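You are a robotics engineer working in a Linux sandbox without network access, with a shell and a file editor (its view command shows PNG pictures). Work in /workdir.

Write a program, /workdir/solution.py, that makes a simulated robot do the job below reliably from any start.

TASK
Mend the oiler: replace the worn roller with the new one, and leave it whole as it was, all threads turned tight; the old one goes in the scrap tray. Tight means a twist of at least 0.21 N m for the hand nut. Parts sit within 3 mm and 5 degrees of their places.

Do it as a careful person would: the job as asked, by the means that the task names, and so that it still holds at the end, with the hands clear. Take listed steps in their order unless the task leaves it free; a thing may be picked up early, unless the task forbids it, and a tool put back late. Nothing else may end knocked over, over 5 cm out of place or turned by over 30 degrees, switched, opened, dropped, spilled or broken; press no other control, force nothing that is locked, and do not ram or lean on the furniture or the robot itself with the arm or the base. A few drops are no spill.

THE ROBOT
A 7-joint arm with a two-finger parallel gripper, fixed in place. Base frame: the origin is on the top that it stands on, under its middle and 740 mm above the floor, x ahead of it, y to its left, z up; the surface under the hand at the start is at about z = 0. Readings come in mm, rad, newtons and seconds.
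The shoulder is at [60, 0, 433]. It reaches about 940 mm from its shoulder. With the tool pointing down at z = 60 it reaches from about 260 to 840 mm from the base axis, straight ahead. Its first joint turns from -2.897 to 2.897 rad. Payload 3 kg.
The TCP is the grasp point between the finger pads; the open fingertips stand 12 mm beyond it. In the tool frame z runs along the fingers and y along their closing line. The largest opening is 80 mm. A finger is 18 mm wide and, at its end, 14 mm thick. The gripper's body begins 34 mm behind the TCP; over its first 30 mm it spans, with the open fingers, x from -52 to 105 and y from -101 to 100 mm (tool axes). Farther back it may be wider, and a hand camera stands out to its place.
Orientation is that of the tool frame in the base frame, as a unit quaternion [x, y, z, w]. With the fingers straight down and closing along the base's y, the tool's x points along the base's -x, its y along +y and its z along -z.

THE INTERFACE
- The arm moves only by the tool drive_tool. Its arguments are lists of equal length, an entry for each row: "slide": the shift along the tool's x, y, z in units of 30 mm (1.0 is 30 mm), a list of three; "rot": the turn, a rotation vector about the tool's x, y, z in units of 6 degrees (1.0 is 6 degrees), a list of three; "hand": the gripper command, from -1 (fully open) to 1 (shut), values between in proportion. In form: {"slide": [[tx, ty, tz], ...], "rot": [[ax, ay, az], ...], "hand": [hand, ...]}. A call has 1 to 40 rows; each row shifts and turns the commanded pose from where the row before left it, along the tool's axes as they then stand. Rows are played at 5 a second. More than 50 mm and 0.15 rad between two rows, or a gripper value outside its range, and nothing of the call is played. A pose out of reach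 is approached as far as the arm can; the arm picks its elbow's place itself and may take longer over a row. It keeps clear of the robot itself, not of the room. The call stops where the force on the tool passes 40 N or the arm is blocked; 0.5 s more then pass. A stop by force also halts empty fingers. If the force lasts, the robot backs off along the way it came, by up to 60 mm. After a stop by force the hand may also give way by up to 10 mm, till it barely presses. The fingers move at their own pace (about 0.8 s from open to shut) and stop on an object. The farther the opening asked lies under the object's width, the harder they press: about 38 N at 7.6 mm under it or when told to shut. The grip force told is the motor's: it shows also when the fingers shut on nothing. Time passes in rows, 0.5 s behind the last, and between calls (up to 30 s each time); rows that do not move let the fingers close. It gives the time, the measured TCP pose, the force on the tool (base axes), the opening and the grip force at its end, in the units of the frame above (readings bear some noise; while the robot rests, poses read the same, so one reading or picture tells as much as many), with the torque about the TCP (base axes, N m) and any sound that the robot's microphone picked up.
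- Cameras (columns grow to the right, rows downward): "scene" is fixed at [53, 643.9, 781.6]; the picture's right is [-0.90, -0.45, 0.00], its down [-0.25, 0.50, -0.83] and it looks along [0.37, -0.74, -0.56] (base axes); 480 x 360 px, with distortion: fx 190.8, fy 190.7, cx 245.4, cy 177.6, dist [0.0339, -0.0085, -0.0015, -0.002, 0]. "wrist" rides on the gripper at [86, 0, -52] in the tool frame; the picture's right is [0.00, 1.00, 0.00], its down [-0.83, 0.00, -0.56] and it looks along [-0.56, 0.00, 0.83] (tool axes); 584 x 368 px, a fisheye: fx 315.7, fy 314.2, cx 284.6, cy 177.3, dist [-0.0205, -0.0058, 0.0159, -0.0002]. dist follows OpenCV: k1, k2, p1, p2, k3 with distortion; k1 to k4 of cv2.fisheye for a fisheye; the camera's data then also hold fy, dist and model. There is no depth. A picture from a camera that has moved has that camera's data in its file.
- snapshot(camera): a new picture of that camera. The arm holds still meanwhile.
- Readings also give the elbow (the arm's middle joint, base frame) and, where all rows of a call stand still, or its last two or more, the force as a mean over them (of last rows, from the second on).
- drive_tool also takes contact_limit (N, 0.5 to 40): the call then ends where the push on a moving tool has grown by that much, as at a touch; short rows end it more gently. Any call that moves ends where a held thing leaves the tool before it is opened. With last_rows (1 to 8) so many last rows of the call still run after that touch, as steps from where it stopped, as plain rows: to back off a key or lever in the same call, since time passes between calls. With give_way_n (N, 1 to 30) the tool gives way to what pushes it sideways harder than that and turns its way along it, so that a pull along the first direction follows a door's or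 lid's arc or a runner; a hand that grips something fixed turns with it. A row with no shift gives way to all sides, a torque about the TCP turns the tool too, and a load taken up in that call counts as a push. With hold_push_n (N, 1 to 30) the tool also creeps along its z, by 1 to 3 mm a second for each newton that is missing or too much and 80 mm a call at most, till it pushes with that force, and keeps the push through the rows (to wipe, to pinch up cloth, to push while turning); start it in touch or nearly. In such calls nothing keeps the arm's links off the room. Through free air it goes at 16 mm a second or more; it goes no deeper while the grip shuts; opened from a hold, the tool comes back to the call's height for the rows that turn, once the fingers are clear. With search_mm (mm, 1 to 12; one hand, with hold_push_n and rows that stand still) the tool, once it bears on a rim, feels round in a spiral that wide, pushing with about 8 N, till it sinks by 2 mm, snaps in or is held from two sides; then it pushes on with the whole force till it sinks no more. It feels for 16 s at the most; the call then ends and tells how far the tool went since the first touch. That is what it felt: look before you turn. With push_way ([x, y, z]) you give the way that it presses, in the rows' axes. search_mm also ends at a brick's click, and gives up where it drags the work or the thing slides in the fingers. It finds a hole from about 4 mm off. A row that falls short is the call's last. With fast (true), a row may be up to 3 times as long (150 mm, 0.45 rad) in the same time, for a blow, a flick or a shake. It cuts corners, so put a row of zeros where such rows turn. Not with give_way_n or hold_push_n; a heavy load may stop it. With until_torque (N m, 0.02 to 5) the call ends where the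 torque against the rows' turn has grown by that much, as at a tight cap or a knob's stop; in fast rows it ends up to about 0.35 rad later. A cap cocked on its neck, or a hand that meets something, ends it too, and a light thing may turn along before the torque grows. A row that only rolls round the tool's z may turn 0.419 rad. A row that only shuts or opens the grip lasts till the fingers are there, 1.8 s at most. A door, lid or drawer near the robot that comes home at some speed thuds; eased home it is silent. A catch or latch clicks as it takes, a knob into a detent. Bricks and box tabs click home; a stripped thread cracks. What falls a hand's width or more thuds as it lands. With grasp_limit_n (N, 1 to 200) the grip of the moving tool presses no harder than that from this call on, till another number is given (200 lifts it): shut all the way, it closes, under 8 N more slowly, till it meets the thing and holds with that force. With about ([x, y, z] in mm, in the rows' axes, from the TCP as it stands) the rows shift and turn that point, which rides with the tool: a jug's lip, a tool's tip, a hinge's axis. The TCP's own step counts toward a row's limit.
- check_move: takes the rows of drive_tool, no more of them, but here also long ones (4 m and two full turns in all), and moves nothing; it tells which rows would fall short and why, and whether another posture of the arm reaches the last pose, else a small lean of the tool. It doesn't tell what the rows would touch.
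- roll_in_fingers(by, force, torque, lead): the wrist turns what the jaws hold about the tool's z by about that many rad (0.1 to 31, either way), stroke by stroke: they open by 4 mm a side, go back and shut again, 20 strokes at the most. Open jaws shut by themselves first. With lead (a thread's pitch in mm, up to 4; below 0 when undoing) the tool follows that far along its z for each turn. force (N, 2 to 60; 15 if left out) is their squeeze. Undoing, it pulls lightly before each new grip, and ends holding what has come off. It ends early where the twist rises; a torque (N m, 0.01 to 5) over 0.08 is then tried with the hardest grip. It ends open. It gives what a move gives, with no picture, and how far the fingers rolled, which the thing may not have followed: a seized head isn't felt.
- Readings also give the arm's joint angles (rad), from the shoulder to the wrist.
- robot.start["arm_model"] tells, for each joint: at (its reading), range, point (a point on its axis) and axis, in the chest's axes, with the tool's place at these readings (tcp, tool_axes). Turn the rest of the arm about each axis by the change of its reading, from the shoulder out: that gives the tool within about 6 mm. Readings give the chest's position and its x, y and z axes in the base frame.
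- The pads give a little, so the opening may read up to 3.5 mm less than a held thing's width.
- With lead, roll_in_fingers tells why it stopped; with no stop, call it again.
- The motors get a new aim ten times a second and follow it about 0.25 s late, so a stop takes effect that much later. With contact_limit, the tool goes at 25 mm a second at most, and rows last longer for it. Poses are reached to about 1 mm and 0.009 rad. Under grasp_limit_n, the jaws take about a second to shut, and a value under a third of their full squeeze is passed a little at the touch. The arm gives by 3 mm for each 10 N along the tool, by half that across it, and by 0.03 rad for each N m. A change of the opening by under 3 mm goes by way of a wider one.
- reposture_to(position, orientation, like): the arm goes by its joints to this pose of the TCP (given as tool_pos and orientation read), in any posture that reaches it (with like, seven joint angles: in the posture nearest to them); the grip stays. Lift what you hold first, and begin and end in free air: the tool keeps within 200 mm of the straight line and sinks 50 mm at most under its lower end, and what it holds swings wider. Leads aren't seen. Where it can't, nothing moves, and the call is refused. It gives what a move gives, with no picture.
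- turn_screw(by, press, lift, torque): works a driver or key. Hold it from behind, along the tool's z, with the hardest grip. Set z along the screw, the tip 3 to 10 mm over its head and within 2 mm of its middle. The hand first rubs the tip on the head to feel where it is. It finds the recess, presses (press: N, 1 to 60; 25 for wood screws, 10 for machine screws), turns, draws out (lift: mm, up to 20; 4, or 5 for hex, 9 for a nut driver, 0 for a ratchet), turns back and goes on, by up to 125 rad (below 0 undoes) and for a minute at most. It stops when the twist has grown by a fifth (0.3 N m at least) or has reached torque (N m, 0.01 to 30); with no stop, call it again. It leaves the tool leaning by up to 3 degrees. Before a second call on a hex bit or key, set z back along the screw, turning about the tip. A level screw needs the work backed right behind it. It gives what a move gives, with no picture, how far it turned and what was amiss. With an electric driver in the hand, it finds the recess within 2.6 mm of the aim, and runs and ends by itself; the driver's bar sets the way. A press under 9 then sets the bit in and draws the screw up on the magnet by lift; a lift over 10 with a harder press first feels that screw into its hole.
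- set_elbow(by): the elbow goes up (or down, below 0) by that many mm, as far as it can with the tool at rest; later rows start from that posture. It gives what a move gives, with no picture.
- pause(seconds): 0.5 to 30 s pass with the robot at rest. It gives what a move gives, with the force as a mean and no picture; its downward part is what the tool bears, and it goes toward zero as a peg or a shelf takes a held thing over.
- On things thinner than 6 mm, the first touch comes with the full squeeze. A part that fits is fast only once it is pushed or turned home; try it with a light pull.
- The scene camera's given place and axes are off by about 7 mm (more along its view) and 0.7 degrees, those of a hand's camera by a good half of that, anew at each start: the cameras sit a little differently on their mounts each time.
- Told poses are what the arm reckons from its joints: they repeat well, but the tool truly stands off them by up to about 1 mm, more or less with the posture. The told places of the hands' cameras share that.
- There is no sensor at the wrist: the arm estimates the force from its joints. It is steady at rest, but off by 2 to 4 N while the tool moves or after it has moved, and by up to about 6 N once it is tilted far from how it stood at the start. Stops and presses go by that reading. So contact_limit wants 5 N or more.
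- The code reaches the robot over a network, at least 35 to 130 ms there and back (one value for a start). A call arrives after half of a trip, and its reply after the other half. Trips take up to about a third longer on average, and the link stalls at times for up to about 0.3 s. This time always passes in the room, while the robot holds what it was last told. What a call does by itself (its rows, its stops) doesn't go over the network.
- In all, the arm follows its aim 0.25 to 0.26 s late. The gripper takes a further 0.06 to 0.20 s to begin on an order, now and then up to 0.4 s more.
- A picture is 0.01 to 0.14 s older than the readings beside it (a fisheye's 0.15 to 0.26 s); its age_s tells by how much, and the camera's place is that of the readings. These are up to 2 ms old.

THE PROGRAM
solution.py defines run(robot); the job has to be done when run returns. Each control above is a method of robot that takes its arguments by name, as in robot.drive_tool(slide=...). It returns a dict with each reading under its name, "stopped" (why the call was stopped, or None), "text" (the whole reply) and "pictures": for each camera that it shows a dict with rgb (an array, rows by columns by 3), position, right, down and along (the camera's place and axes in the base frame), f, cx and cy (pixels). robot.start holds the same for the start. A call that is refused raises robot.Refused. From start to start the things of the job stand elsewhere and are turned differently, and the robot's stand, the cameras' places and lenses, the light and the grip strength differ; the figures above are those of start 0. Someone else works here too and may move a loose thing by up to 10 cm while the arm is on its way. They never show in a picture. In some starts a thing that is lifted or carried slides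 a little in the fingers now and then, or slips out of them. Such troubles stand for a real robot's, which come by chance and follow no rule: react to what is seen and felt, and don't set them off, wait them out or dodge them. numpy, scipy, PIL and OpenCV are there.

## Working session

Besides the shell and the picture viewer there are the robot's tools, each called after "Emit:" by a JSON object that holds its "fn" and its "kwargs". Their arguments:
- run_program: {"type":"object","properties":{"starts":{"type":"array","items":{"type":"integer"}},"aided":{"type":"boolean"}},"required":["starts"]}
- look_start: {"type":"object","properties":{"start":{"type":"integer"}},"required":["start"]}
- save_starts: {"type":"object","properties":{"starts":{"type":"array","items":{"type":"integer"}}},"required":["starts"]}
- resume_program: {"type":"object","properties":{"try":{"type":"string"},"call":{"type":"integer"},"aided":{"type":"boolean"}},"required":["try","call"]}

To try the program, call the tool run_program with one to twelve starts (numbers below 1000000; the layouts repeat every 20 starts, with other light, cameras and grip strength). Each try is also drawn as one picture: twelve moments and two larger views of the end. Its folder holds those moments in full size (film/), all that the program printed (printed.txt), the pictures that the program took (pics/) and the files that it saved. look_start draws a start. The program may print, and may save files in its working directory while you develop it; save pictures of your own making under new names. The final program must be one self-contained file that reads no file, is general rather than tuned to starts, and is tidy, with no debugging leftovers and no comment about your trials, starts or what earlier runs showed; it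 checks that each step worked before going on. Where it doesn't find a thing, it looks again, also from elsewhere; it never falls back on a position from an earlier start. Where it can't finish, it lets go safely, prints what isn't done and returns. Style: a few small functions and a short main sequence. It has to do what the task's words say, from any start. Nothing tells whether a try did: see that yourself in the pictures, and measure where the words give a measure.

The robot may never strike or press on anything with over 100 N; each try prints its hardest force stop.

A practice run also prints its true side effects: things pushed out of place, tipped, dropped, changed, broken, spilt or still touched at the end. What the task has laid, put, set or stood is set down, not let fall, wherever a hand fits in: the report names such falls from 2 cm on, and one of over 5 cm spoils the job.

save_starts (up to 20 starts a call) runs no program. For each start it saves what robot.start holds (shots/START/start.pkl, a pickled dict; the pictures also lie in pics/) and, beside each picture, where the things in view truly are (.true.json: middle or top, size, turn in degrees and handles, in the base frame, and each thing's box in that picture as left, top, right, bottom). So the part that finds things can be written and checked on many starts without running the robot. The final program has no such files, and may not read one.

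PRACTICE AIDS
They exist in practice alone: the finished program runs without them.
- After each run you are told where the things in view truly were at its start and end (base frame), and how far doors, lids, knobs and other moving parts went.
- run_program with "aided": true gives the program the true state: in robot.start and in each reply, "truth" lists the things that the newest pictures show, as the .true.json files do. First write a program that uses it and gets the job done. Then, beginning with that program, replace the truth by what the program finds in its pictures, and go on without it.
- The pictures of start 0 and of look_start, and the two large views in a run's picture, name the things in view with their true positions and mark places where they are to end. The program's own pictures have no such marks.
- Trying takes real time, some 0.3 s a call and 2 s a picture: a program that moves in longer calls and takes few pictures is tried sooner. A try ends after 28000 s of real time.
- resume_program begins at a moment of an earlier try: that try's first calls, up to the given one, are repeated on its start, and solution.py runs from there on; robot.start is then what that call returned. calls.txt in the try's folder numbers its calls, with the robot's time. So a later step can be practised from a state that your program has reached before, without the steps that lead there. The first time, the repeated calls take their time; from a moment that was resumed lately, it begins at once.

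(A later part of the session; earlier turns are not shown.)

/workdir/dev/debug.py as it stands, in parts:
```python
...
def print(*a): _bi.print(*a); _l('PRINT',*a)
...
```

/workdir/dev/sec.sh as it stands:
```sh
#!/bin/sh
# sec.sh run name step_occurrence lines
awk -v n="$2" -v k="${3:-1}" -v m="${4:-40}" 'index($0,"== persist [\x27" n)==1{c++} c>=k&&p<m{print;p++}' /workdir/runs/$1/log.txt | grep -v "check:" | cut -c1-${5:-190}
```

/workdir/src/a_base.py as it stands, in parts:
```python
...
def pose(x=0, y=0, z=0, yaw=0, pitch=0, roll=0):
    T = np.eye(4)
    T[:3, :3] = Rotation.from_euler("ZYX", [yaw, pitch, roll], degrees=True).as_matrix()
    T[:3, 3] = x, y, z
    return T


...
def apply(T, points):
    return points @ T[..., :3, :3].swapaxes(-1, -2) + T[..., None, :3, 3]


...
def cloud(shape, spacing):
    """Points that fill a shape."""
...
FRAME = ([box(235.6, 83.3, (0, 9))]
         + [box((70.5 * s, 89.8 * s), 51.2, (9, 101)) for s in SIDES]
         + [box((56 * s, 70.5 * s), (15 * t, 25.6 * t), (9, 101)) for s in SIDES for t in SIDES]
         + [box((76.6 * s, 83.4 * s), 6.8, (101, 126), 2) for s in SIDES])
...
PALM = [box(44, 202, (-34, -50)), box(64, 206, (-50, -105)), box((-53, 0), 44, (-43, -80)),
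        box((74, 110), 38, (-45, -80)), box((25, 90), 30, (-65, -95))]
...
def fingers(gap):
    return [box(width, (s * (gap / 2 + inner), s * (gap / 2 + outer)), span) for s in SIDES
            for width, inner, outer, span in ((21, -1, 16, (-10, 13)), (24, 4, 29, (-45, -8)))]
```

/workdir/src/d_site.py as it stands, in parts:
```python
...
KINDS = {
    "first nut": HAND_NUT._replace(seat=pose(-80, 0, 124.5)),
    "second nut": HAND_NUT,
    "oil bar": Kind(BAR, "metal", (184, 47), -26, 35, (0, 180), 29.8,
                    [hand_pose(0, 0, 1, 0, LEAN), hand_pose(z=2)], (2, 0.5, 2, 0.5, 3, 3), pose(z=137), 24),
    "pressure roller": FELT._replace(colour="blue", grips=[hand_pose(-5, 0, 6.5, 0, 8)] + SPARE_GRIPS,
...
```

Emit:
{"fn": "run_program", "kwargs": {"starts": [0,1,3,4,5,7,8,9,11,13,14,19], "aided": true}}

```text
start 0: the program ran to its end; ended at 470 s after 285 calls; force stops 0; side effects: none; picture: runs/014_start0/film.png
truly, at the start (base frame, mm): new roller middle [508.0, -51.0, 21.0], turned 158.0 degrees; pressure roller middle [456.0, -180.0, 79.0], turned -45.0 degrees; oil bar middle [456.0, -180.0, 126.0], turned -45.0 degrees; hand nut middle [400.0, -124.0, 122.0], turned -45.0 degrees; hand nut middle [513.0, -237.0, 122.0], turned -45.0 degrees; worn roller middle [456.0, -180.0, 37.0], turned -45.0 degrees; scrap tray top [714.0, -311.0, 4.0], turned -48.0 degrees; pawl middle [275.0, -389.0, 14.0], turned -44.0 degrees
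truly, at the end (base frame, mm): new roller middle [508.0, -51.0, 21.0], turned 158.0 degrees; pressure roller middle [541.0, -378.0, 21.0], turned -45.0 degrees; oil bar middle [401.0, 132.0, 24.0], turned -45.0 degrees; hand nut middle [344.0, -294.0, 8.0], turned -159.0 degrees; hand nut middle [428.0, -379.0, 8.0], turned -64.0 degrees; worn roller middle [714.0, -312.0, 25.0], turned 132.0 degrees; leaflet middle [758.0, -30.0, 133.0], turned -40.0 degrees; scrap tray middle [714.0, -311.0, 18.0], turned -48.0 degrees
The new roller: there is no room for the hand.
The new roller: there is no room for the hand.
The new roller: there is no room for the hand.
The new roller: there is no room for the hand.
The new roller: there is no room for the hand.
The new roller: there is no room for the hand.
Stopped: the new roller could not be dealt with. Not done: fit new roller, fit pressure roller, fit oil bar, screw_on second nut, screw_on first nut
END real 529 cpu 28

start 1: the program ran to its end; ended at 985 s after 1820 calls; force stops 0; side effects: none; picture: runs/014_start1/film.png
truly, at the start (base frame, mm): new roller middle [327.0, 144.0, 21.0], turned -44.0 degrees; pressure roller middle [550.0, 145.0, 79.0], turned 0.0 degrees; oil bar middle [550.0, 145.0, 126.0], turned 0.0 degrees; hand nut middle [470.0, 145.0, 122.0], turned 0.0 degrees; hand nut middle [630.0, 145.0, 122.0], turned 0.0 degrees; worn roller middle [550.0, 145.0, 37.0], turned 0.0 degrees; scrap tray top [825.0, 235.0, 4.0], turned -3.0 degrees; leaflet middle [650.0, 510.0, 133.0], turned 13.0 degrees
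truly, at the end (base frame, mm): new roller middle [329.0, 205.0, 21.0], turned -180.0 degrees; pressure roller middle [649.0, -55.0, 21.0], turned 0.0 degrees; oil bar middle [351.0, 345.0, 24.0], turned 0.0 degrees; hand nut middle [552.0, -14.0, 8.0], turned -72.0 degrees; hand nut middle [454.0, -16.0, 8.0], turned 24.0 degrees; worn roller middle [813.0, 236.0, 25.0], turned 177.0 degrees; scrap tray top [825.0, 235.0, 4.0], turned -3.0 degrees; leaflet middle [650.0, 510.0, 133.0], turned 13.0 degrees
The new roller: no grip was found that suits.
The new roller: no grip was found that suits.
The new roller: no grip was found that suits.
The new roller: no grip was found that suits.
The new roller: no grip was found that suits.
The new roller: no grip was found that suits.
Stopped: the new roller could not be dealt with. Not done: fit new roller, fit pressure roller, fit oil bar, screw_on second nut, screw_on first nut
END real 1398 cpu 83

start 3: the program ran to its end; ended at 1336 s after 1384 calls; force stops 0; side effects: none; picture: runs/014_start3/film.png
truly, at the start (base frame, mm): new roller middle [77.0, -232.0, 21.0], turned -56.0 degrees; pressure roller middle [95.0, -550.0, 79.0], turned -90.0 degrees; oil bar middle [95.0, -550.0, 126.0], turned -90.0 degrees; hand nut middle [95.0, -470.0, 122.0], turned -90.0 degrees; hand nut middle [95.0, -630.0, 122.0], turned -90.0 degrees; worn roller middle [95.0, -550.0, 37.0], turned -90.0 degrees; scrap tray top [185.0, -825.0, 4.0], turned -93.0 degrees
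truly, at the end (base frame, mm): new roller middle [293.0, -288.0, 21.0], turned -90.0 degrees; pressure roller middle [-104.0, -650.0, 21.0], turned -90.0 degrees; oil bar middle [-66.0, -410.0, 24.0], turned -90.0 degrees; hand nut middle [-66.0, -552.0, 8.0], turned -113.0 degrees; hand nut middle [213.0, -390.0, 8.0], turned -20.0 degrees; worn roller middle [181.0, -821.0, 25.0], turned -92.0 degrees; scrap tray top [182.0, -824.0, 4.0], turned -92.0 degrees; leaflet middle [429.0, -574.0, 133.0], turned -95.0 degrees; steel strip coil middle [500.0, -70.0, 20.0], turned -90.0 degrees
The worn roller: the worn roller is not where it was.
The new roller: the hand met something on its way down.
The new roller: no grip was found that suits.
The new roller: no grip was found that suits.
The new roller: no grip was found that suits.
The new roller: no grip was found that suits.
The new roller: no grip was found that suits.
Stopped: the new roller could not be dealt with. Not done: fit new roller, fit pressure roller, fit oil bar, screw_on second nut, screw_on first nut
END real 1630 cpu 79

start 4: the program ran to its end; ended at 1015 s after 1451 calls; force stops 0; side effects: none; picture: runs/014_start4/film.png
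truly, at the start (base frame, mm): new roller middle [432.0, 82.0, 21.0], turned -116.0 degrees; pressure roller middle [500.0, 245.0, 79.0], turned 0.0 degrees; oil bar middle [500.0, 245.0, 126.0], turned 0.0 degrees; hand nut middle [420.0, 245.0, 122.0], turned 0.0 degrees; hand nut middle [580.0, 245.0, 122.0], turned 0.0 degrees; worn roller middle [500.0, 245.0, 37.0], turned 0.0 degrees; scrap tray top [775.0, 335.0, 4.0], turned -3.0 degrees; pawl middle [519.0, -30.0, 14.0], turned 1.0 degrees; scrap tray middle [775.0, 335.0, 18.0], turned -3.0 degrees
truly, at the end (base frame, mm): new roller middle [440.0, 85.0, 21.0], turned -180.0 degrees; pressure roller middle [500.0, 386.0, 21.0], turned 0.0 degrees; oil bar middle [621.0, 126.0, 24.0], turned 0.0 degrees; hand nut middle [373.0, 368.0, 8.0], turned -70.0 degrees; hand nut middle [303.0, 286.0, 8.0], turned 28.0 degrees; worn roller middle [764.0, 336.0, 25.0], turned 177.0 degrees; scrap tray top [775.0, 335.0, 4.0], turned -3.0 degrees; pawl middle [519.0, -30.0, 14.0], turned 1.0 degrees; scrap tray middle [775.0, 335.0, 18.0], turned -3.0 degrees
The first nut: the arm was stopped on its way.
The new roller: no grip was found that suits.
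The new roller: something lies in the way.
The new roller: no grip was found that suits.
The new roller: no grip was found that suits.
The new roller: no grip was found that suits.
The new roller: no grip was found that suits.
Stopped: the new roller could not be dealt with. Not done: fit new roller, fit pressure roller, fit oil bar, screw_on second nut, screw_on first nut
END real 1341 cpu 76

start 5: the program ran to its end; ended at 1008 s after 1580 calls; force stops 0; side effects: none; picture: runs/014_start5/film.png
truly, at the start (base frame, mm): new roller middle [383.0, 73.0, 21.0], turned -90.0 degrees; pressure roller middle [491.0, -216.0, 79.0], turned -45.0 degrees; oil bar middle [491.0, -216.0, 126.0], turned -45.0 degrees; hand nut middle [435.0, -159.0, 122.0], turned -45.0 degrees; hand nut middle [548.0, -272.0, 122.0], turned -45.0 degrees; worn roller middle [491.0, -216.0, 37.0], turned -45.0 degrees; scrap tray top [750.0, -346.0, 4.0], turned -48.0 degrees; pawl middle [311.0, -424.0, 14.0], turned -44.0 degrees
truly, at the end (base frame, mm): new roller middle [462.0, -18.0, 21.0], turned 135.0 degrees; pressure roller middle [574.0, 152.0, 21.0], turned -45.0 degrees; oil bar middle [281.0, -316.0, 24.0], turned -45.0 degrees; hand nut middle [382.0, -332.0, 8.0], turned -127.0 degrees; hand nut middle [466.0, -415.0, 8.0], turned -38.0 degrees; worn roller middle [750.0, -347.0, 25.0], turned 132.0 degrees; leaflet middle [804.0, -68.0, 133.0], turned -39.0 degrees
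The new roller: no grip was found that suits.
The new roller: no grip was found that suits.
The new roller: no grip was found that suits.
The new roller: no grip was found that suits.
The new roller: no grip was found that suits.
The new roller: no grip was found that suits.
Stopped: the new roller could not be dealt with. Not done: fit new roller, fit pressure roller, fit oil bar, screw_on second nut, screw_on first nut
END real 1332 cpu 79

start 7: the program ran to its end; ended at 639 s after 690 calls; force stops 2, the hardest at 47 N; side effects: oil felt is still touched; picture: runs/014_start7/film.png
truly, at the start (base frame, mm): new roller middle [378.0, 247.0, 21.0], turned 102.0 degrees; pressure roller middle [550.0, 145.0, 79.0], turned 0.0 degrees; oil bar middle [550.0, 145.0, 126.0], turned 0.0 degrees; hand nut middle [470.0, 145.0, 122.0], turned 0.0 degrees; hand nut middle [630.0, 145.0, 122.0], turned 0.0 degrees; worn roller middle [550.0, 145.0, 37.0], turned 0.0 degrees; scrap tray top [825.0, 235.0, 4.0], turned -3.0 degrees; leaflet middle [489.0, 454.0, 133.0], turned 0.0 degrees
truly, at the end (base frame, mm): new roller middle [341.0, 225.0, 158.0], turned -4.0 degrees; pressure roller middle [709.0, 25.0, 21.0], turned 0.0 degrees; oil bar middle [650.0, -75.0, 24.0], turned 0.0 degrees; hand nut middle [553.0, -15.0, 8.0], turned 9.0 degrees; hand nut middle [431.0, -15.0, 8.0], turned 73.0 degrees; worn roller middle [814.0, 235.0, 25.0], turned 177.0 degrees; scrap tray top [825.0, 235.0, 4.0], turned -3.0 degrees; leaflet middle [489.0, 454.0, 133.0], turned 0.0 degrees; steel strip coil middle [70.0, 550.0, 20.0], turned 0.0 degrees
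The new roller: no grip was found that suits.
The new roller: something lies in the way.
The new roller: it lies too far askew in the fingers.
The new roller: something lies in the way.
The new roller: something lies in the way.
The new roller: it lies too far askew in the fingers.
Stopped: the new roller could not be dealt with. Not done: fit new roller, fit pressure roller, fit oil bar, screw_on second nut, screw_on first nut
END real 845 cpu 46

start 8: the program ran to its end; ended at 945 s after 1072 calls; force stops 0; side effects: none; picture: runs/014_start8/film.png
truly, at the start (base frame, mm): new roller middle [345.0, 361.0, 21.0], turned -24.0 degrees; pressure roller middle [550.0, 245.0, 79.0], turned 0.0 degrees; oil bar middle [550.0, 245.0, 126.0], turned 0.0 degrees; hand nut middle [470.0, 245.0, 122.0], turned 0.0 degrees; hand nut middle [630.0, 245.0, 122.0], turned 0.0 degrees; worn roller middle [550.0, 245.0, 37.0], turned 0.0 degrees; scrap tray top [825.0, 335.0, 4.0], turned -3.0 degrees; steel strip coil middle [70.0, 650.0, 20.0], turned 0.0 degrees
truly, at the end (base frame, mm): new roller middle [345.0, 361.0, 21.0], turned -24.0 degrees; pressure roller middle [350.0, 165.0, 21.0], turned 0.0 degrees; oil bar middle [671.0, 125.0, 24.0], turned 0.0 degrees; hand nut middle [553.0, 85.0, 8.0], turned -12.0 degrees; hand nut middle [434.0, 85.0, 8.0], turned 73.0 degrees; worn roller middle [171.0, 406.0, 21.0], turned 0.0 degrees; scrap tray top [825.0, 335.0, 4.0], turned -3.0 degrees; leaflet middle [450.0, 563.0, 133.0], turned -4.0 degrees
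The worn roller: no grip was found that suits.
The worn roller: no grip was found that suits.
The worn roller: no grip was found that suits.
The worn roller: no grip was found that suits.
The worn roller: no grip was found that suits.
The worn roller: no grip was found that suits.
Stopped: the worn roller could not be dealt with. Not done: scrap worn roller, fit new roller, fit pressure roller, fit oil bar, screw_on second nut, screw_on first nut
END real 1216 cpu 78

start 9: the program ran to its end; ended at 1049 s after 1890 calls; force stops 0; side effects: none; picture: runs/014_start9/film.png
truly, at the start (base frame, mm): new roller middle [228.0, 683.0, 21.0], turned -17.0 degrees; pressure roller middle [245.0, 400.0, 79.0], turned -90.0 degrees; oil bar middle [245.0, 400.0, 126.0], turned -90.0 degrees; hand nut middle [245.0, 480.0, 122.0], turned -90.0 degrees; hand nut middle [245.0, 320.0, 122.0], turned -90.0 degrees; worn roller middle [245.0, 400.0, 37.0], turned -90.0 degrees; scrap tray top [335.0, 125.0, 4.0], turned -93.0 degrees; leaflet middle [520.0, 377.0, 133.0], turned -88.0 degrees; scrap tray middle [335.0, 125.0, 18.0], turned -93.0 degrees
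truly, at the end (base frame, mm): new roller middle [164.0, 598.0, 21.0], turned -90.0 degrees; pressure roller middle [488.0, 40.0, 21.0], turned -90.0 degrees; oil bar middle [23.0, 619.0, 24.0], turned -90.0 degrees; hand nut middle [85.0, 542.0, 8.0], turned -67.0 degrees; hand nut middle [85.0, 422.0, 8.0], turned -107.0 degrees; worn roller middle [336.0, 124.0, 25.0], turned -93.0 degrees; scrap tray top [335.0, 125.0, 4.0], turned -93.0 degrees; pawl middle [-30.0, 380.0, 14.0], turned -89.0 degrees; leaflet middle [520.0, 377.0, 133.0], turned -88.0 degrees
The new roller: no grip was found that suits.
The new roller: no grip was found that suits.
The new roller: no grip was found that suits.
The new roller: no grip was found that suits.
The new roller: no grip was found that suits.
The new roller: no grip was found that suits.
Stopped: the new roller could not be dealt with. Not done: fit new roller, fit pressure roller, fit oil bar, screw_on second nut, screw_on first nut
END real 1433 cpu 85

start 11: the program ran to its end; ended at 959 s after 1753 calls; force stops 0; side effects: none; picture: runs/014_start11/film.png
truly, at the start (base frame, mm): new roller middle [695.0, 139.0, 21.0], turned 64.0 degrees; pressure roller middle [385.0, 39.0, 79.0], turned -135.0 degrees; oil bar middle [385.0, 39.0, 126.0], turned -135.0 degrees; hand nut middle [442.0, 95.0, 122.0], turned -135.0 degrees; hand nut middle [329.0, -18.0, 122.0], turned -135.0 degrees; worn roller middle [385.0, 39.0, 37.0], turned -135.0 degrees; scrap tray top [255.0, -219.0, 4.0], turned -138.0 degrees; leaflet middle [582.0, -249.0, 133.0], turned -127.0 degrees
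truly, at the end (base frame, mm): new roller middle [568.0, 251.0, 21.0], turned 45.0 degrees; pressure roller middle [569.0, 81.0, 21.0], turned -135.0 degrees; oil bar middle [383.0, 350.0, 24.0], turned -135.0 degrees; hand nut middle [404.0, 188.0, 8.0], turned -43.0 degrees; hand nut middle [358.0, 238.0, 8.0], turned -147.0 degrees; worn roller middle [256.0, -218.0, 25.0], turned -138.0 degrees; scrap tray top [255.0, -219.0, 4.0], turned -138.0 degrees; pawl middle [177.0, 219.0, 14.0], turned -134.0 degrees
The second nut: the arm was stopped on its way.
The new roller: the arm was stopped on its way.
The new roller: no grip was found that suits.
The new roller: no grip was found that suits.
The new roller: no grip was found that suits.
The new roller: no grip was found that suits.
The new roller: no grip was found that suits.
Stopped: the new roller could not be dealt with. Not done: fit new roller, fit pressure roller, fit oil bar, screw_on second nut, screw_on first nut
END real 1428 cpu 84

start 13: the program ran to its end; ended at 1082 s after 1582 calls; force stops 0; side effects: none; picture: runs/014_start13/film.png
truly, at the start (base frame, mm): new roller middle [454.0, -270.0, 21.0], turned 132.0 degrees; pressure roller middle [562.0, -216.0, 79.0], turned -45.0 degrees; oil bar middle [562.0, -216.0, 126.0], turned -45.0 degrees; hand nut middle [506.0, -159.0, 122.0], turned -45.0 degrees; hand nut middle [619.0, -272.0, 122.0], turned -45.0 degrees; worn roller middle [562.0, -216.0, 37.0], turned -45.0 degrees; scrap tray top [820.0, -346.0, 4.0], turned -48.0 degrees; leaflet middle [842.0, -65.0, 133.0], turned -39.0 degrees
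truly, at the end (base frame, mm): new roller middle [449.0, -329.0, 21.0], turned 135.0 degrees; pressure roller middle [578.0, 110.0, 21.0], turned -45.0 degrees; oil bar middle [412.0, 61.0, 24.0], turned -50.0 degrees; hand nut middle [438.0, -62.0, 8.0], turned -89.0 degrees; hand nut middle [536.0, 9.0, 8.0], turned 2.0 degrees; worn roller middle [821.0, -347.0, 25.0], turned 132.0 degrees; scrap tray top [820.0, -346.0, 4.0], turned -48.0 degrees; pawl middle [382.0, -424.0, 14.0], turned -44.0 degrees; scrap tray middle [820.0, -346.0, 18.0], turned -48.0 degrees
The oil bar: the arm was stopped on its way.
The worn roller: it did not come free.
The new roller: no grip was found that suits.
The new roller: no grip was found that suits.
The new roller: no grip was found that suits.
The new roller: it did not come free.
The new roller: no grip was found that suits.
The new roller: no grip was found that suits.
Stopped: the new roller could not be dealt with. Not done: fit new roller, fit pressure roller, fit oil bar, screw_on second nut, screw_on first nut
END real 1393 cpu 83

start 14: the program ran to its end; ended at 1046 s after 1550 calls; force stops 1, the hardest at 40 N; side effects: none; picture: runs/014_start14/film.png
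truly, at the start (base frame, mm): new roller middle [326.0, 320.0, 21.0], turned -145.0 degrees; pressure roller middle [450.0, 195.0, 79.0], turned 0.0 degrees; oil bar middle [450.0, 195.0, 126.0], turned 0.0 degrees; hand nut middle [370.0, 195.0, 122.0], turned 0.0 degrees; hand nut middle [530.0, 195.0, 122.0], turned 0.0 degrees; worn roller middle [450.0, 195.0, 37.0], turned 0.0 degrees; scrap tray top [725.0, 285.0, 4.0], turned -3.0 degrees
truly, at the end (base frame, mm): new roller middle [270.0, 295.0, 21.0], turned 0.0 degrees; pressure roller middle [150.0, 415.0, 21.0], turned 0.0 degrees; oil bar middle [591.0, -25.0, 24.0], turned 0.0 degrees; hand nut middle [453.0, 35.0, 8.0], turned 9.0 degrees; hand nut middle [614.0, 74.0, 8.0], turned 81.0 degrees; worn roller middle [726.0, 284.0, 25.0], turned 177.0 degrees; scrap tray top [725.0, 285.0, 4.0], turned -3.0 degrees; leaflet middle [515.0, 522.0, 133.0], turned -1.0 degrees
The new roller: no grip was found that suits.
The new roller: no grip was found that suits.
The new roller: no grip was found that suits.
The new roller: no grip was found that suits.
The new roller: no grip was found that suits.
The new roller: no grip was found that suits.
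Stopped: the new roller could not be dealt with. Not done: fit new roller, fit pressure roller, fit oil bar, screw_on second nut, screw_on first nut
END real 1311 cpu 80

start 19: the program ran to its end; ended at 1084 s after 1571 calls; force stops 0; side effects: none; picture: runs/014_start19/film.png
truly, at the start (base frame, mm): new roller middle [251.0, 456.0, 21.0], turned 70.0 degrees; pressure roller middle [550.0, 245.0, 79.0], turned 0.0 degrees; oil bar middle [550.0, 245.0, 126.0], turned 0.0 degrees; hand nut middle [470.0, 245.0, 122.0], turned 0.0 degrees; hand nut middle [630.0, 245.0, 122.0], turned 0.0 degrees; worn roller middle [550.0, 245.0, 37.0], turned 0.0 degrees; scrap tray top [825.0, 335.0, 4.0], turned -3.0 degrees; leaflet middle [585.0, 566.0, 133.0], turned 5.0 degrees; pawl middle [569.0, -30.0, 14.0], turned 1.0 degrees
truly, at the end (base frame, mm): new roller middle [309.0, 403.0, 21.0], turned 0.0 degrees; pressure roller middle [650.0, 45.0, 21.0], turned 0.0 degrees; oil bar middle [311.0, 264.0, 24.0], turned 0.0 degrees; hand nut middle [551.0, 84.0, 8.0], turned -13.0 degrees; hand nut middle [430.0, 84.0, 8.0], turned 72.0 degrees; worn roller middle [824.0, 335.0, 25.0], turned -3.0 degrees; scrap tray top [825.0, 335.0, 4.0], turned -3.0 degrees; leaflet middle [585.0, 566.0, 133.0], turned 5.0 degrees; steel strip coil middle [70.0, 650.0, 20.0], turned 0.0 degrees
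The new roller: no grip was found that suits.
The new roller: no grip was found that suits.
The new roller: no grip was found that suits.
The new roller: no grip was found that suits.
The new roller: no grip was found that suits.
The new roller: no grip was found that suits.
Stopped: the new roller could not be dealt with. Not done: fit new roller, fit pressure roller, fit oil bar, screw_on second nut, screw_on first nut
END real 1395 cpu 83
```

```bash
cd /workdir/dev && cat > t10.py <<'EOF'
from v import *
for name in ('new roller','pressure roller','oil bar','first nut'):
  kind=KINDS[name]
  for dx,dz,dl in [(0,0,0),(0,-2,0),(0,2,0),(-3,0,0),(3,0,0),(0,0,-3),(0,0,3)]:
    in_hand=inv(pose(dx,0,dz)@kind.grips[0]@pose(pitch=dl))
    frame = apply(in_hand @ inv(kind.seat), cloud(FRAME[1:], 3))
    hand = PALM + fingers(kind.width + 20)
    print(name,(dx,dz,dl),[ (i,apply(inv(in_hand@inv(kind.seat)),frame[(abs(frame - c) < h).all(1)][:1]).round()) for i,(c,h,_) in enumerate(hand) if (abs(frame - c) < h).all(1).any()])
EOF
python3 t10.py; cd ..; dev/sec.sh 014_start5 "new roller" 1 40 200 | grep -v PIC
```

```text
new roller (0, 0, 0) [(3, array([[-82.,  -2., 118.]]))]
new roller (0, -2, 0) [(3, array([[-82.,  -2., 118.]]))]
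new roller (0, 2, 0) [(3, array([[-82.,  -2., 120.]]))]
new roller (-3, 0, 0) [(3, array([[-82.,  -2., 120.]]))]
new roller (3, 0, 0) [(3, array([[-82.,  -2., 120.]]))]
new roller (0, 0, -3) [(3, array([[-82.,  -2., 120.]]))]
new roller (0, 0, 3) [(3, array([[-82.,  -2., 123.]]))]
pressure roller (0, 0, 0) []
pressure roller (0, -2, 0) []
pressure roller (0, 2, 0) []
pressure roller (-3, 0, 0) []
pressure roller (3, 0, 0) []
pressure roller (0, 0, -3) []
pressure roller (0, 0, 3) []
oil bar (0, 0, 0) []
oil bar (0, -2, 0) []
oil bar (0, 2, 0) []
oil bar (-3, 0, 0) []
oil bar (3, 0, 0) []
oil bar (0, 0, -3) []
oil bar (0, 0, 3) []
first nut (0, 0, 0) []
first nut (0, -2, 0) []
first nut (0, 2, 0) []
first nut (-3, 0, 0) []
first nut (3, 0, 0) []
first nut (0, 0, -3) []
first nut (0, 0, 3) []
== persist ['new roller'] real 327
== take ['new roller'] real 327
 335.6 #241 drive n28 [381.7, 37.2, 98.3] F [-1.6, -0.8, 1.7] Tz 0.41 gap 57.7 0.1   q37 0.382 -0.14 
 336.6 #242 drive n1 [381.7, 37.1, 98.3] F [-1.9, -1.6, 0.9] Tz 0.42 gap 63.5 0.0   q37 0.38 -0.14 
       locate ROLLER [382.57  73.68  20.23  90.54  -0.49   0.09] moved [ 2.26 -0.79 -0.59  0.06 -0.29  0.1 ] q 0.87
 338.1 #244 drive n2 [382.6, 39.9, 93.0] F [-0.8, -2.0, 1.1] Tz 0.33 gap 63.5 0.0   q37 0.377 -0.122 
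 341.3 #245 drive n13 10 [383.3, 39.8, 28.4] F [-1.2, 1.3, -0.1] Tz 0.49 gap 63.5 0.2   q37 0.295 0.045 
 343.0 #246 drive n1 [383.2, 39.8, 28.5] F [-1.3, 0.7, 4.0] Tz 0.33 gap 39.7 43.3   q37 0.295 0.045 
 345.4 #247 drive n9 20 [382.9, 39.6, 72.8] F [-0.9, 0.0, -4.5] Tz 0.17 gap 39.7 42.6   q37 0.34 -0.072 
       locate ROLLER [382.61  74.16  62.58  90.57  -0.08   0.11] moved [ 0.6  -0.5  -2.88  0.02  0.33 -0.03] q 0.8
       INHAND new roller [ 0.54 -0.02 -3.82 -0.15  0.09  0.13] oil [-281.23  129.52   62.78  135.23   -0.1     0.14] truth [([383.0, 73.0, 65.0], -90.0, 0)]
== park [] real 377
 350.9 #250 drive n20 [436.7, 6.7, 86.5] F [-1.9, -1.7, -1.9] Tz -0.11 gap 39.7 42.7   q37 0.485 0.604 
       locate ROLLER [461.25 -17.84  76.18 -44.81   0.16   0.02] moved [ 0.14 -0.06 -0.1  -0.03  0.23 -0.03] q 0.78
       INHAND new roller [ 0.68 -0.08 -3.92 -0.18  0.32  0.1 ] oil [-160.63  119.35   76.3    -0.16    0.19    0.01] truth [([461.0, -18.0, 79.0], 135.0, 0)]
 352.4 #252 drive n2 [438.0, 7.1, 81.8] F [-2.6, -2.3, -2.2] Tz -0.17 gap 39.7 42.7   q37 0.476 0.606 
 355.2 #253 drive n11 8 [438.0, 6.8, 30.0] F [-1.6, -1.3, -2.9] Tz 0.12 gap 39.7 42.6   q37 0.398 0.628 
 356.2 #254 drive n1 [437.9, 6.9, 29.8] F [-1.2, -2.1, 0.3] Tz 0.05 gap 57.7 0.0   q37 0.396 0.627 
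 358.0 #255 drive n6 15 [438.1, 6.7, 60.0] F [-0.8, -2.0, 0.2] Tz 0.01 gap 57.7 0.0   q37 0.442 0.618 
== take ['new roller'] real 394
 363.7 #297 drive n4 [437.8, 6.2, 97.5] F [-3.5, -2.4, 1.0] Tz -0.04 gap 57.7 0.0   q37 0.51 0.595 
 364.7 #298 drive n1 [438.1, 6.3, 97.5] F [-2.8, -1.0, 2.0] Tz -0.02 gap 63.5 0.0   q37 0.506 0.604 
       locate ROLLER [462.58 -16.4   20.51 -44.2   -0.14   0.01] moved [-0.73  1.29 -0.49 -0.   -0.11  0.46] q 0.85
 366.3 #300 drive n2 [438.4, 7.7, 92.4] F [-3.5, -1.0, 0.7] Tz -0.05 gap 63.5 0.1   q37 0.496 0.604 
 369.5 #301 drive n13 10 [438.5, 7.1, 27.4] F [-1.2, -1.2, 2.9] Tz -0.03 gap 63.5 0.1   q37 0.384 0.613 
 370.7 #302 drive n1 [438.4, 7.1, 27.6] F [-0.7, -0.2, 3.0] Tz 0.01 gap 39.7 43.0   q37 0.384 0.613 
 373.1 #303 drive n9 20 [438.7, 7.3, 72.0] F [-1.5, -0.8, -3.2] Tz 0.09 gap 39.7 43.0   q37 0.464 0.62 
       locate ROLLER [463.06 -16.45  62.52 -44.38   0.46   0.09] moved [ 0.37  0.02 -3.12 -0.06  0.52 -0.15] q 0.8
       INHAND new roller [ 0.03 -0.08 -2.96  0.16  0.43 -0.27] oil [-160.32  121.61   62.64    0.27    0.49    0.08] truth [([463.0, -16.0, 66.0], 136.0, 0)]
== park [] real 424
 375.2 #306 drive n4 [438.0, 6.5, 85.3] F [-1.8, -0.3, -4.3] Tz 0.09 gap 39.7 42.9   q37 0.487 0.613 
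       locate ROLLER [462.13 -17.15  75.8  -44.16   0.2    0.27] moved [-0.27 -0.03 -0.15  0.12 -0.04  0.35] q 0.79
       INHAND new roller [-0.25 -0.11 -3.11  0.29  0.38  0.07] oil [-160.49  120.45   75.93    0.5     0.23    0.26] truth [([462.0, -17.0, 79.0], 135.0, 0)]
 376.8 #308 drive n2 [438.4, 6.4, 79.9] F [-0.5, -2.1, -2.9] Tz 0.2 gap 39.7 43.3   q37 0.476 0.62 
```

```bash
cd /workdir && for s in 3 4 7 11 13 14; do echo "--- $s"; grep -n -A0 -B1 "MISHAP" runs/014_start$s/log.txt | grep -v "MISHAP\|^--" | grep -i "stopped\|locate" | head -8 | cut -c1-230; grep -n "thud" runs/014_start$s/log.txt | cut -c1-60; done; grep -h "set_e" runs/014_start*/log.txt | cut -c1-200 | head
```

```text
--- 3
217-       locate ROLLER [ 294.21 -288.24   21.     90.39   -0.03   -0.02] moved [ 0. -0.  0. -0.  0. -0.] q 0.0
774-       locate ROLLER [ 294.08 -286.96   21.01   90.61    0.04   -0.04] moved [ 1.42 -0.01  0.01 -0.04  0.04 -0.14] q 0.85
--- 4
82- 133.7 #77 drive n30 [359.6, 383.3, 140.2] F [0.9, -0.9, 0.2] Tz 0.19 gap 0.0 33.2 stopped in row 28: the held thing left the tool; the commanded pose is now the measured on  q37 -0.349 0.606 ['heard: thud']
344- 505.9 #512 drive n11 8 [407.4, 84.1, 55.5] F [-1.1, -2.2, 12.9] Tz 0.07 gap 0.0 31.9 stopped in row 8: the force on the tool changed by as much as was asked; the commanded pos  q37 -0.377 -0.255 
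716-       locate ROLLER [439.78  84.73  20.89  -0.05   0.11   0.12] moved [-3.3   0.06 -0.11  0.12  0.11 -0.07] q 0.81
82: 133.7 #77 drive n30 [359.6, 383.3, 140.2] F [0.9, -0.9, 
--- 7
384- 536.7 #583 drive n11 8 [315.3, 224.0, 54.0] F [0.3, 0.7, 1.0] Tz -0.27 gap 0.0 30.4 stopped in row 7: the held thing left the tool; the commanded pose is now the measured one  q37 0.143 0.183 
441-       locate oiler [549.99 145.85   0.47   0.12  -0.01   0.02] moved [ 0.21  0.25 -0.57 -0.02 -0.01  0.07] q 0.34
453- 594.4 #666 drive n10 8 [308.4, 228.6, 49.8] F [1.5, 0.2, -2.9] Tz -0.27 gap 39.1 37.2 stopped in row 6: the force on the tool changed by as much as was asked; the commanded pos  q37 0.12 0.187 
464- 605.9 #672 drive n11 8 [309.5, 227.4, 49.1] F [1.1, 0.4, -2.4] Tz -0.32 gap 39.1 37.2 stopped in row 6: the force on the tool changed by as much as was asked; the commanded pos  q37 0.12 0.218 
489-       locate oiler [550.5  145.19   1.48  -0.13   0.04   0.05] moved [ 0.72 -0.41  0.43  0.01  0.04 -0.17] q 0.33
502- 633.1 #689 drive n10 8 [308.5, 227.3, 49.7] F [0.2, -0.8, -2.4] Tz -0.05 gap 39.1 37.1 stopped in row 6: the force on the tool changed by as much as was asked; the commanded pos  q37 0.147 0.169 
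--- 11
149- 234.7 #137 drive n19 [469.0, 236.7, 67.6] F [-0.6, -1.4, 1.4] Tz -0.09 gap 0.0 29.8 stopped in row 19: the held thing left the tool; the commanded pose is now the measured on  q37 2.443 -1.204 ['heard: thud']
333- 421.2 #416 drive n4 [544.0, 227.3, 86.5] F [-1.0, -1.9, -0.1] Tz -0.14 gap 0.0 29.4 stopped in row 4: the held thing left the tool; the commanded pose is now the measured one  q37 2.112 -0.838 
1022-       locate ROLLER [567.73 250.65  20.65  45.4    0.07  -0.07] moved [-1.43 -0.17 -0.35 -0.07  0.07  0.14] q 0.82
149: 234.7 #137 drive n19 [469.0, 236.7, 67.6] F [-0.6, -1.4
--- 13
164- 265.7 #147 drive n21 [407.6, 52.3, 92.6] F [-1.4, 0.0, -0.2] Tz -0.06 gap 0.0 29.1 stopped in row 21: the held thing left the tool; the commanded pose is now the measured on  q37 -0.119 0.168 ['heard: thud']
795-       locate ROLLER [ 448.98 -329.02   21.03  134.54   -0.05   -0.02] moved [ 3.87 -0.29  0.03 -0.02 -0.05 -0.17] q 0.83
164: 265.7 #147 drive n21 [407.6, 52.3, 92.6] F [-1.4, 0.0, 
--- 14
765-       locate ROLLER [269.45 294.98  20.71   0.15  -0.     0.02] moved [-1.75  0.47 -0.29  0.02 -0.   -0.18] q 0.83
  34.5 #27 set_e n0 300 [539.8, 152.8, 235.9] F [0.6, 0.9, -3.1] Tz 0.0 gap 80.1 0.0  OUT q37 0.044 1.159 
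 542.2 #726 set_e n0 300 [341.2, 213.8, 177.1] F [1.4, -0.7, -4.1] Tz 0.09 gap 72.8 0.1  OUT q37 0.421 0.091 
  39.3 #31 set_e n0 300 [383.9, 46.9, 235.7] F [-0.1, -0.7, 2.5] Tz -0.08 gap 80.0 0.0  OUT q37 -0.436 1.223 
 143.4 #87 set_e n0 300 [358.1, 238.3, 44.2] F [0.3, -4.7, 1.5] Tz -0.07 gap 45.6 0.0  OUT q37 2.834 -1.368 
 244.9 #143 set_e n0 300 [484.1, 244.5, 166.8] F [1.5, -2.6, -0.4] Tz -0.27 gap 15.0 0.1  OUT q37 2.597 -0.234 
 245.9 #144 set_e n0 300 [483.9, 244.7, 167.0] F [-0.6, -3.0, 0.6] Tz -0.22 gap 15.0 0.2  OUT q37 2.773 -0.152 
 270.6 #160 set_e n0 300 [383.7, 349.8, 63.4] F [-0.4, -1.9, -0.8] Tz -0.22 gap 47.8 0.1  OUT q37 2.768 -0.232 
 296.2 #176 set_e n0 300 [565.3, 78.1, 55.8] F [0.6, -1.5, 0.1] Tz -0.1 gap 57.5 0.0  OUT q37 2.85 -0.819 
 327.7 #192 set_e n0 300 [231.2, -240.0, 60.6] F [1.7, -2.9, 0.1] Tz -0.22 gap 57.6 0.1  OUT q37 2.581 -2.485 
 430.7 #422 set_e n0 300 [583.3, 258.1, 166.9] F [0.5, 0.6, 0.7] Tz -0.15 gap 15.0 0.1  OUT q37 2.683 -0.206 
```

```bash
cd /workdir && grep -n -A8 "^def seat_for" runs/012_start2/solution.py; grep -n -A2 "^PALM" runs/012_start2/solution.py; grep -n "^FELT" -A1 runs/012_start2/solution.py; grep -n "^FRAME" -A4 runs/012_start2/solution.py; cd dev; python3 - <<'EOF'
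from v import *
kind=KINDS['new roller']; in_hand=inv(kind.grips[0])
st=np.array([[-80,0,126],[-83.4,0,126],[-76.6,0,126],[-80,0,118],[-90,0,101],[-56,0,101],[56,0,101],[80,0,126]])
print(apply(in_hand@inv(kind.seat),st))
EOF
```

```text
657:def seat_for(site, name, in_hand):
658-    """A part's seat, turned so that the arm reaches it; None if the hand would not fit in."""
659-    kind = KINDS[name]
660-    frame = apply(in_hand @ inv(kind.seat), cloud(FRAME[1:], 3))
661-    if any((abs(frame - centre) < half).all(1).any() for centre, half, _ in PALM + fingers(kind.width + 20)):
662-        return None
663-    seats = (site.seat(name) @ pose(yaw=turn) for turn in kind.turns)
664-    return next((seat for seat in seats if site.arm.can_reach(seat @ inv(in_hand))), None)
665-
146:PALM = [box(44, 202, (-34, -50)), box(64, 206, (-50, -105)), box((-53, 0), 44, (-43, -80)),
147-        box((74, 110), 38, (-45, -80)), box((25, 90), 30, (-65, -95))]
148-WRIST = [box(130, 130, (-105, -330), 2)]
433:FELT = Kind(ROLLER, "cream", (104, 40), 0, 21, (0, 180), 39.7, [hand_pose(-34, 0, 6.5, 0, LEAN)] + SPARE_GRIPS,
434-            (4, 0.5, 2, 3, 3, 0.5), pose(z=37), 86)
136:FRAME = ([box(236, 84, (0, 9.5))]
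137-         + [box((70.5 * s, 90 * s), 51.2, (9.5, 102)) for s in SIDES]
138-         + [box((56 * s, 70.5 * s), (15 * t, 25.6 * t), (9.5, 102)) for s in SIDES for t in SIDES]
139-         + [box((76.6 * s, 83.4 * s), 6.8, (102, 126), 2) for s in SIDES])
140-ROLLER = [box(103.5, 39.8, 39.8, 0)] + [box((56.9 * s, 69.7 * s), 25.8, 42) for s in SIDES]
[[  77.51    0.    -53.99]
 [  80.57    0.    -52.49]
 [  74.45    0.    -55.48]
 [  74.      0.    -46.8 ]
 [  75.54    0.    -27.13]
 [  44.98    0.    -42.04]
 [ -55.69    0.    -91.13]
 [ -66.3     0.   -124.12]]
```

```bash
cd /workdir && for s in 2 4 5 7 14; do grep "INHAND new roller" runs/012_start$s/log.txt | head -2 | cut -c1-150; done; grep -h "INHAND worn" runs/014_start*/log.txt | awk 'NR%3==1' | head -5 | cut -c1-170; grep -n "lean\|LEAN" dev/e[5-9].py | head -30 | cut -c1-200
```

```text
       INHAND new roller [-62.49   1.18  17.16  15.56  34.63  -4.74] oil [  15.44 -156.67   67.5    12.32   -1.1    -1.82] truth [([651.0, 152.0, 66.0
       INHAND new roller [-63.25  -0.09  16.76  18.35  35.36  -6.6 ] oil [-198.27   78.34   66.32   -0.81    0.83    2.99] truth [([332.0, 164.0, 66.0
       INHAND new roller [ -3.25  -0.81  -8.21 -19.8   -0.37  -2.31] oil [ -71.53 -160.45   65.1    61.73    0.11   -1.77] truth [([430.0, 84.0, 66.0]
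       INHAND new roller [ -3.38  -1.51  -9.04 -21.22   0.89  -2.24] oil [  2.38   1.1  129.55   0.4    1.33  -1.2 ] truth [([503.0, 246.0, 132.0], -1
       INHAND new roller [ -4.5   -1.94  -3.47 -14.92  -1.06  -0.95] oil [-281.86  126.12   68.7   134.02   -0.71    3.33] truth [([380.0, 73.0, 66.0]
       INHAND new roller [ -4.1   -2.02  -7.85 -20.43   0.85  -2.22] oil [-179.11  102.26   64.55   -0.99    2.21   -5.66] truth [([438.0, -17.0, 66.0
       INHAND new roller [ -9.27  -0.12 -19.13 -19.43  16.12   1.52] oil [-178.22  102.63   63.28  100.88    0.71   -1.48] truth [([374.0, 246.0, 65.0
       INHAND new roller [ -9.54   0.46 -18.91 -19.19  16.21   1.58] oil [  0.33  -0.58 133.7    0.17  -0.13   0.23] truth [([549.0, 142.0, 135.0], -1
       INHAND new roller [ -3.1   -3.51  -7.09 -20.94   4.27  -2.38] oil [-123.69  124.42   64.21 -147.47    4.86   -2.92] truth [([327.0, 317.0, 64.0
       INHAND new roller [ -3.78  -3.6   -8.88 -20.94   6.51  -2.98] oil [  0.6    2.56 129.16   0.13   2.19  -0.02] truth [([451.0, 201.0, 130.0], 3.
       INHAND worn roller [ 0.82  0.07 -1.33 -0.1   0.32 -0.56] oil [  0.32  -0.03 127.09  -0.39   0.6   -0.44] truth [([456.0, -180.0, 129.0], -45.0, 0)]
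       INHAND worn roller [ 0.84  0.35 -3.17  0.38  0.36  0.34] oil [263.39  90.52  92.01 177.01   0.55   0.17] truth [([814.0, 235.0, 96.0], 177.0, 0)]
       INHAND worn roller [-0.08 -0.05 -2.24 -0.14  0.52 -0.1 ] oil [ -0.11   0.43 126.49  -0.12   0.56   0.06] truth [([562.0, -215.0, 129.0], -45.0, 0)]
       INHAND worn roller [-65.53   0.24   0.65  -2.65  -0.1    0.  ] oil [276.73  91.86  93.43 178.47  -0.92  -0.1 ] truth [([823.0, -347.0, 95.0], 134.0, 3)]
       INHAND worn roller [ 0.47  0.05 -1.04  0.1   0.23  0.19] oil [  0.16  -0.22 127.47   0.06   0.35  -0.  ] truth [([550.0, 244.0, 128.0], 0.0, 0)]
```

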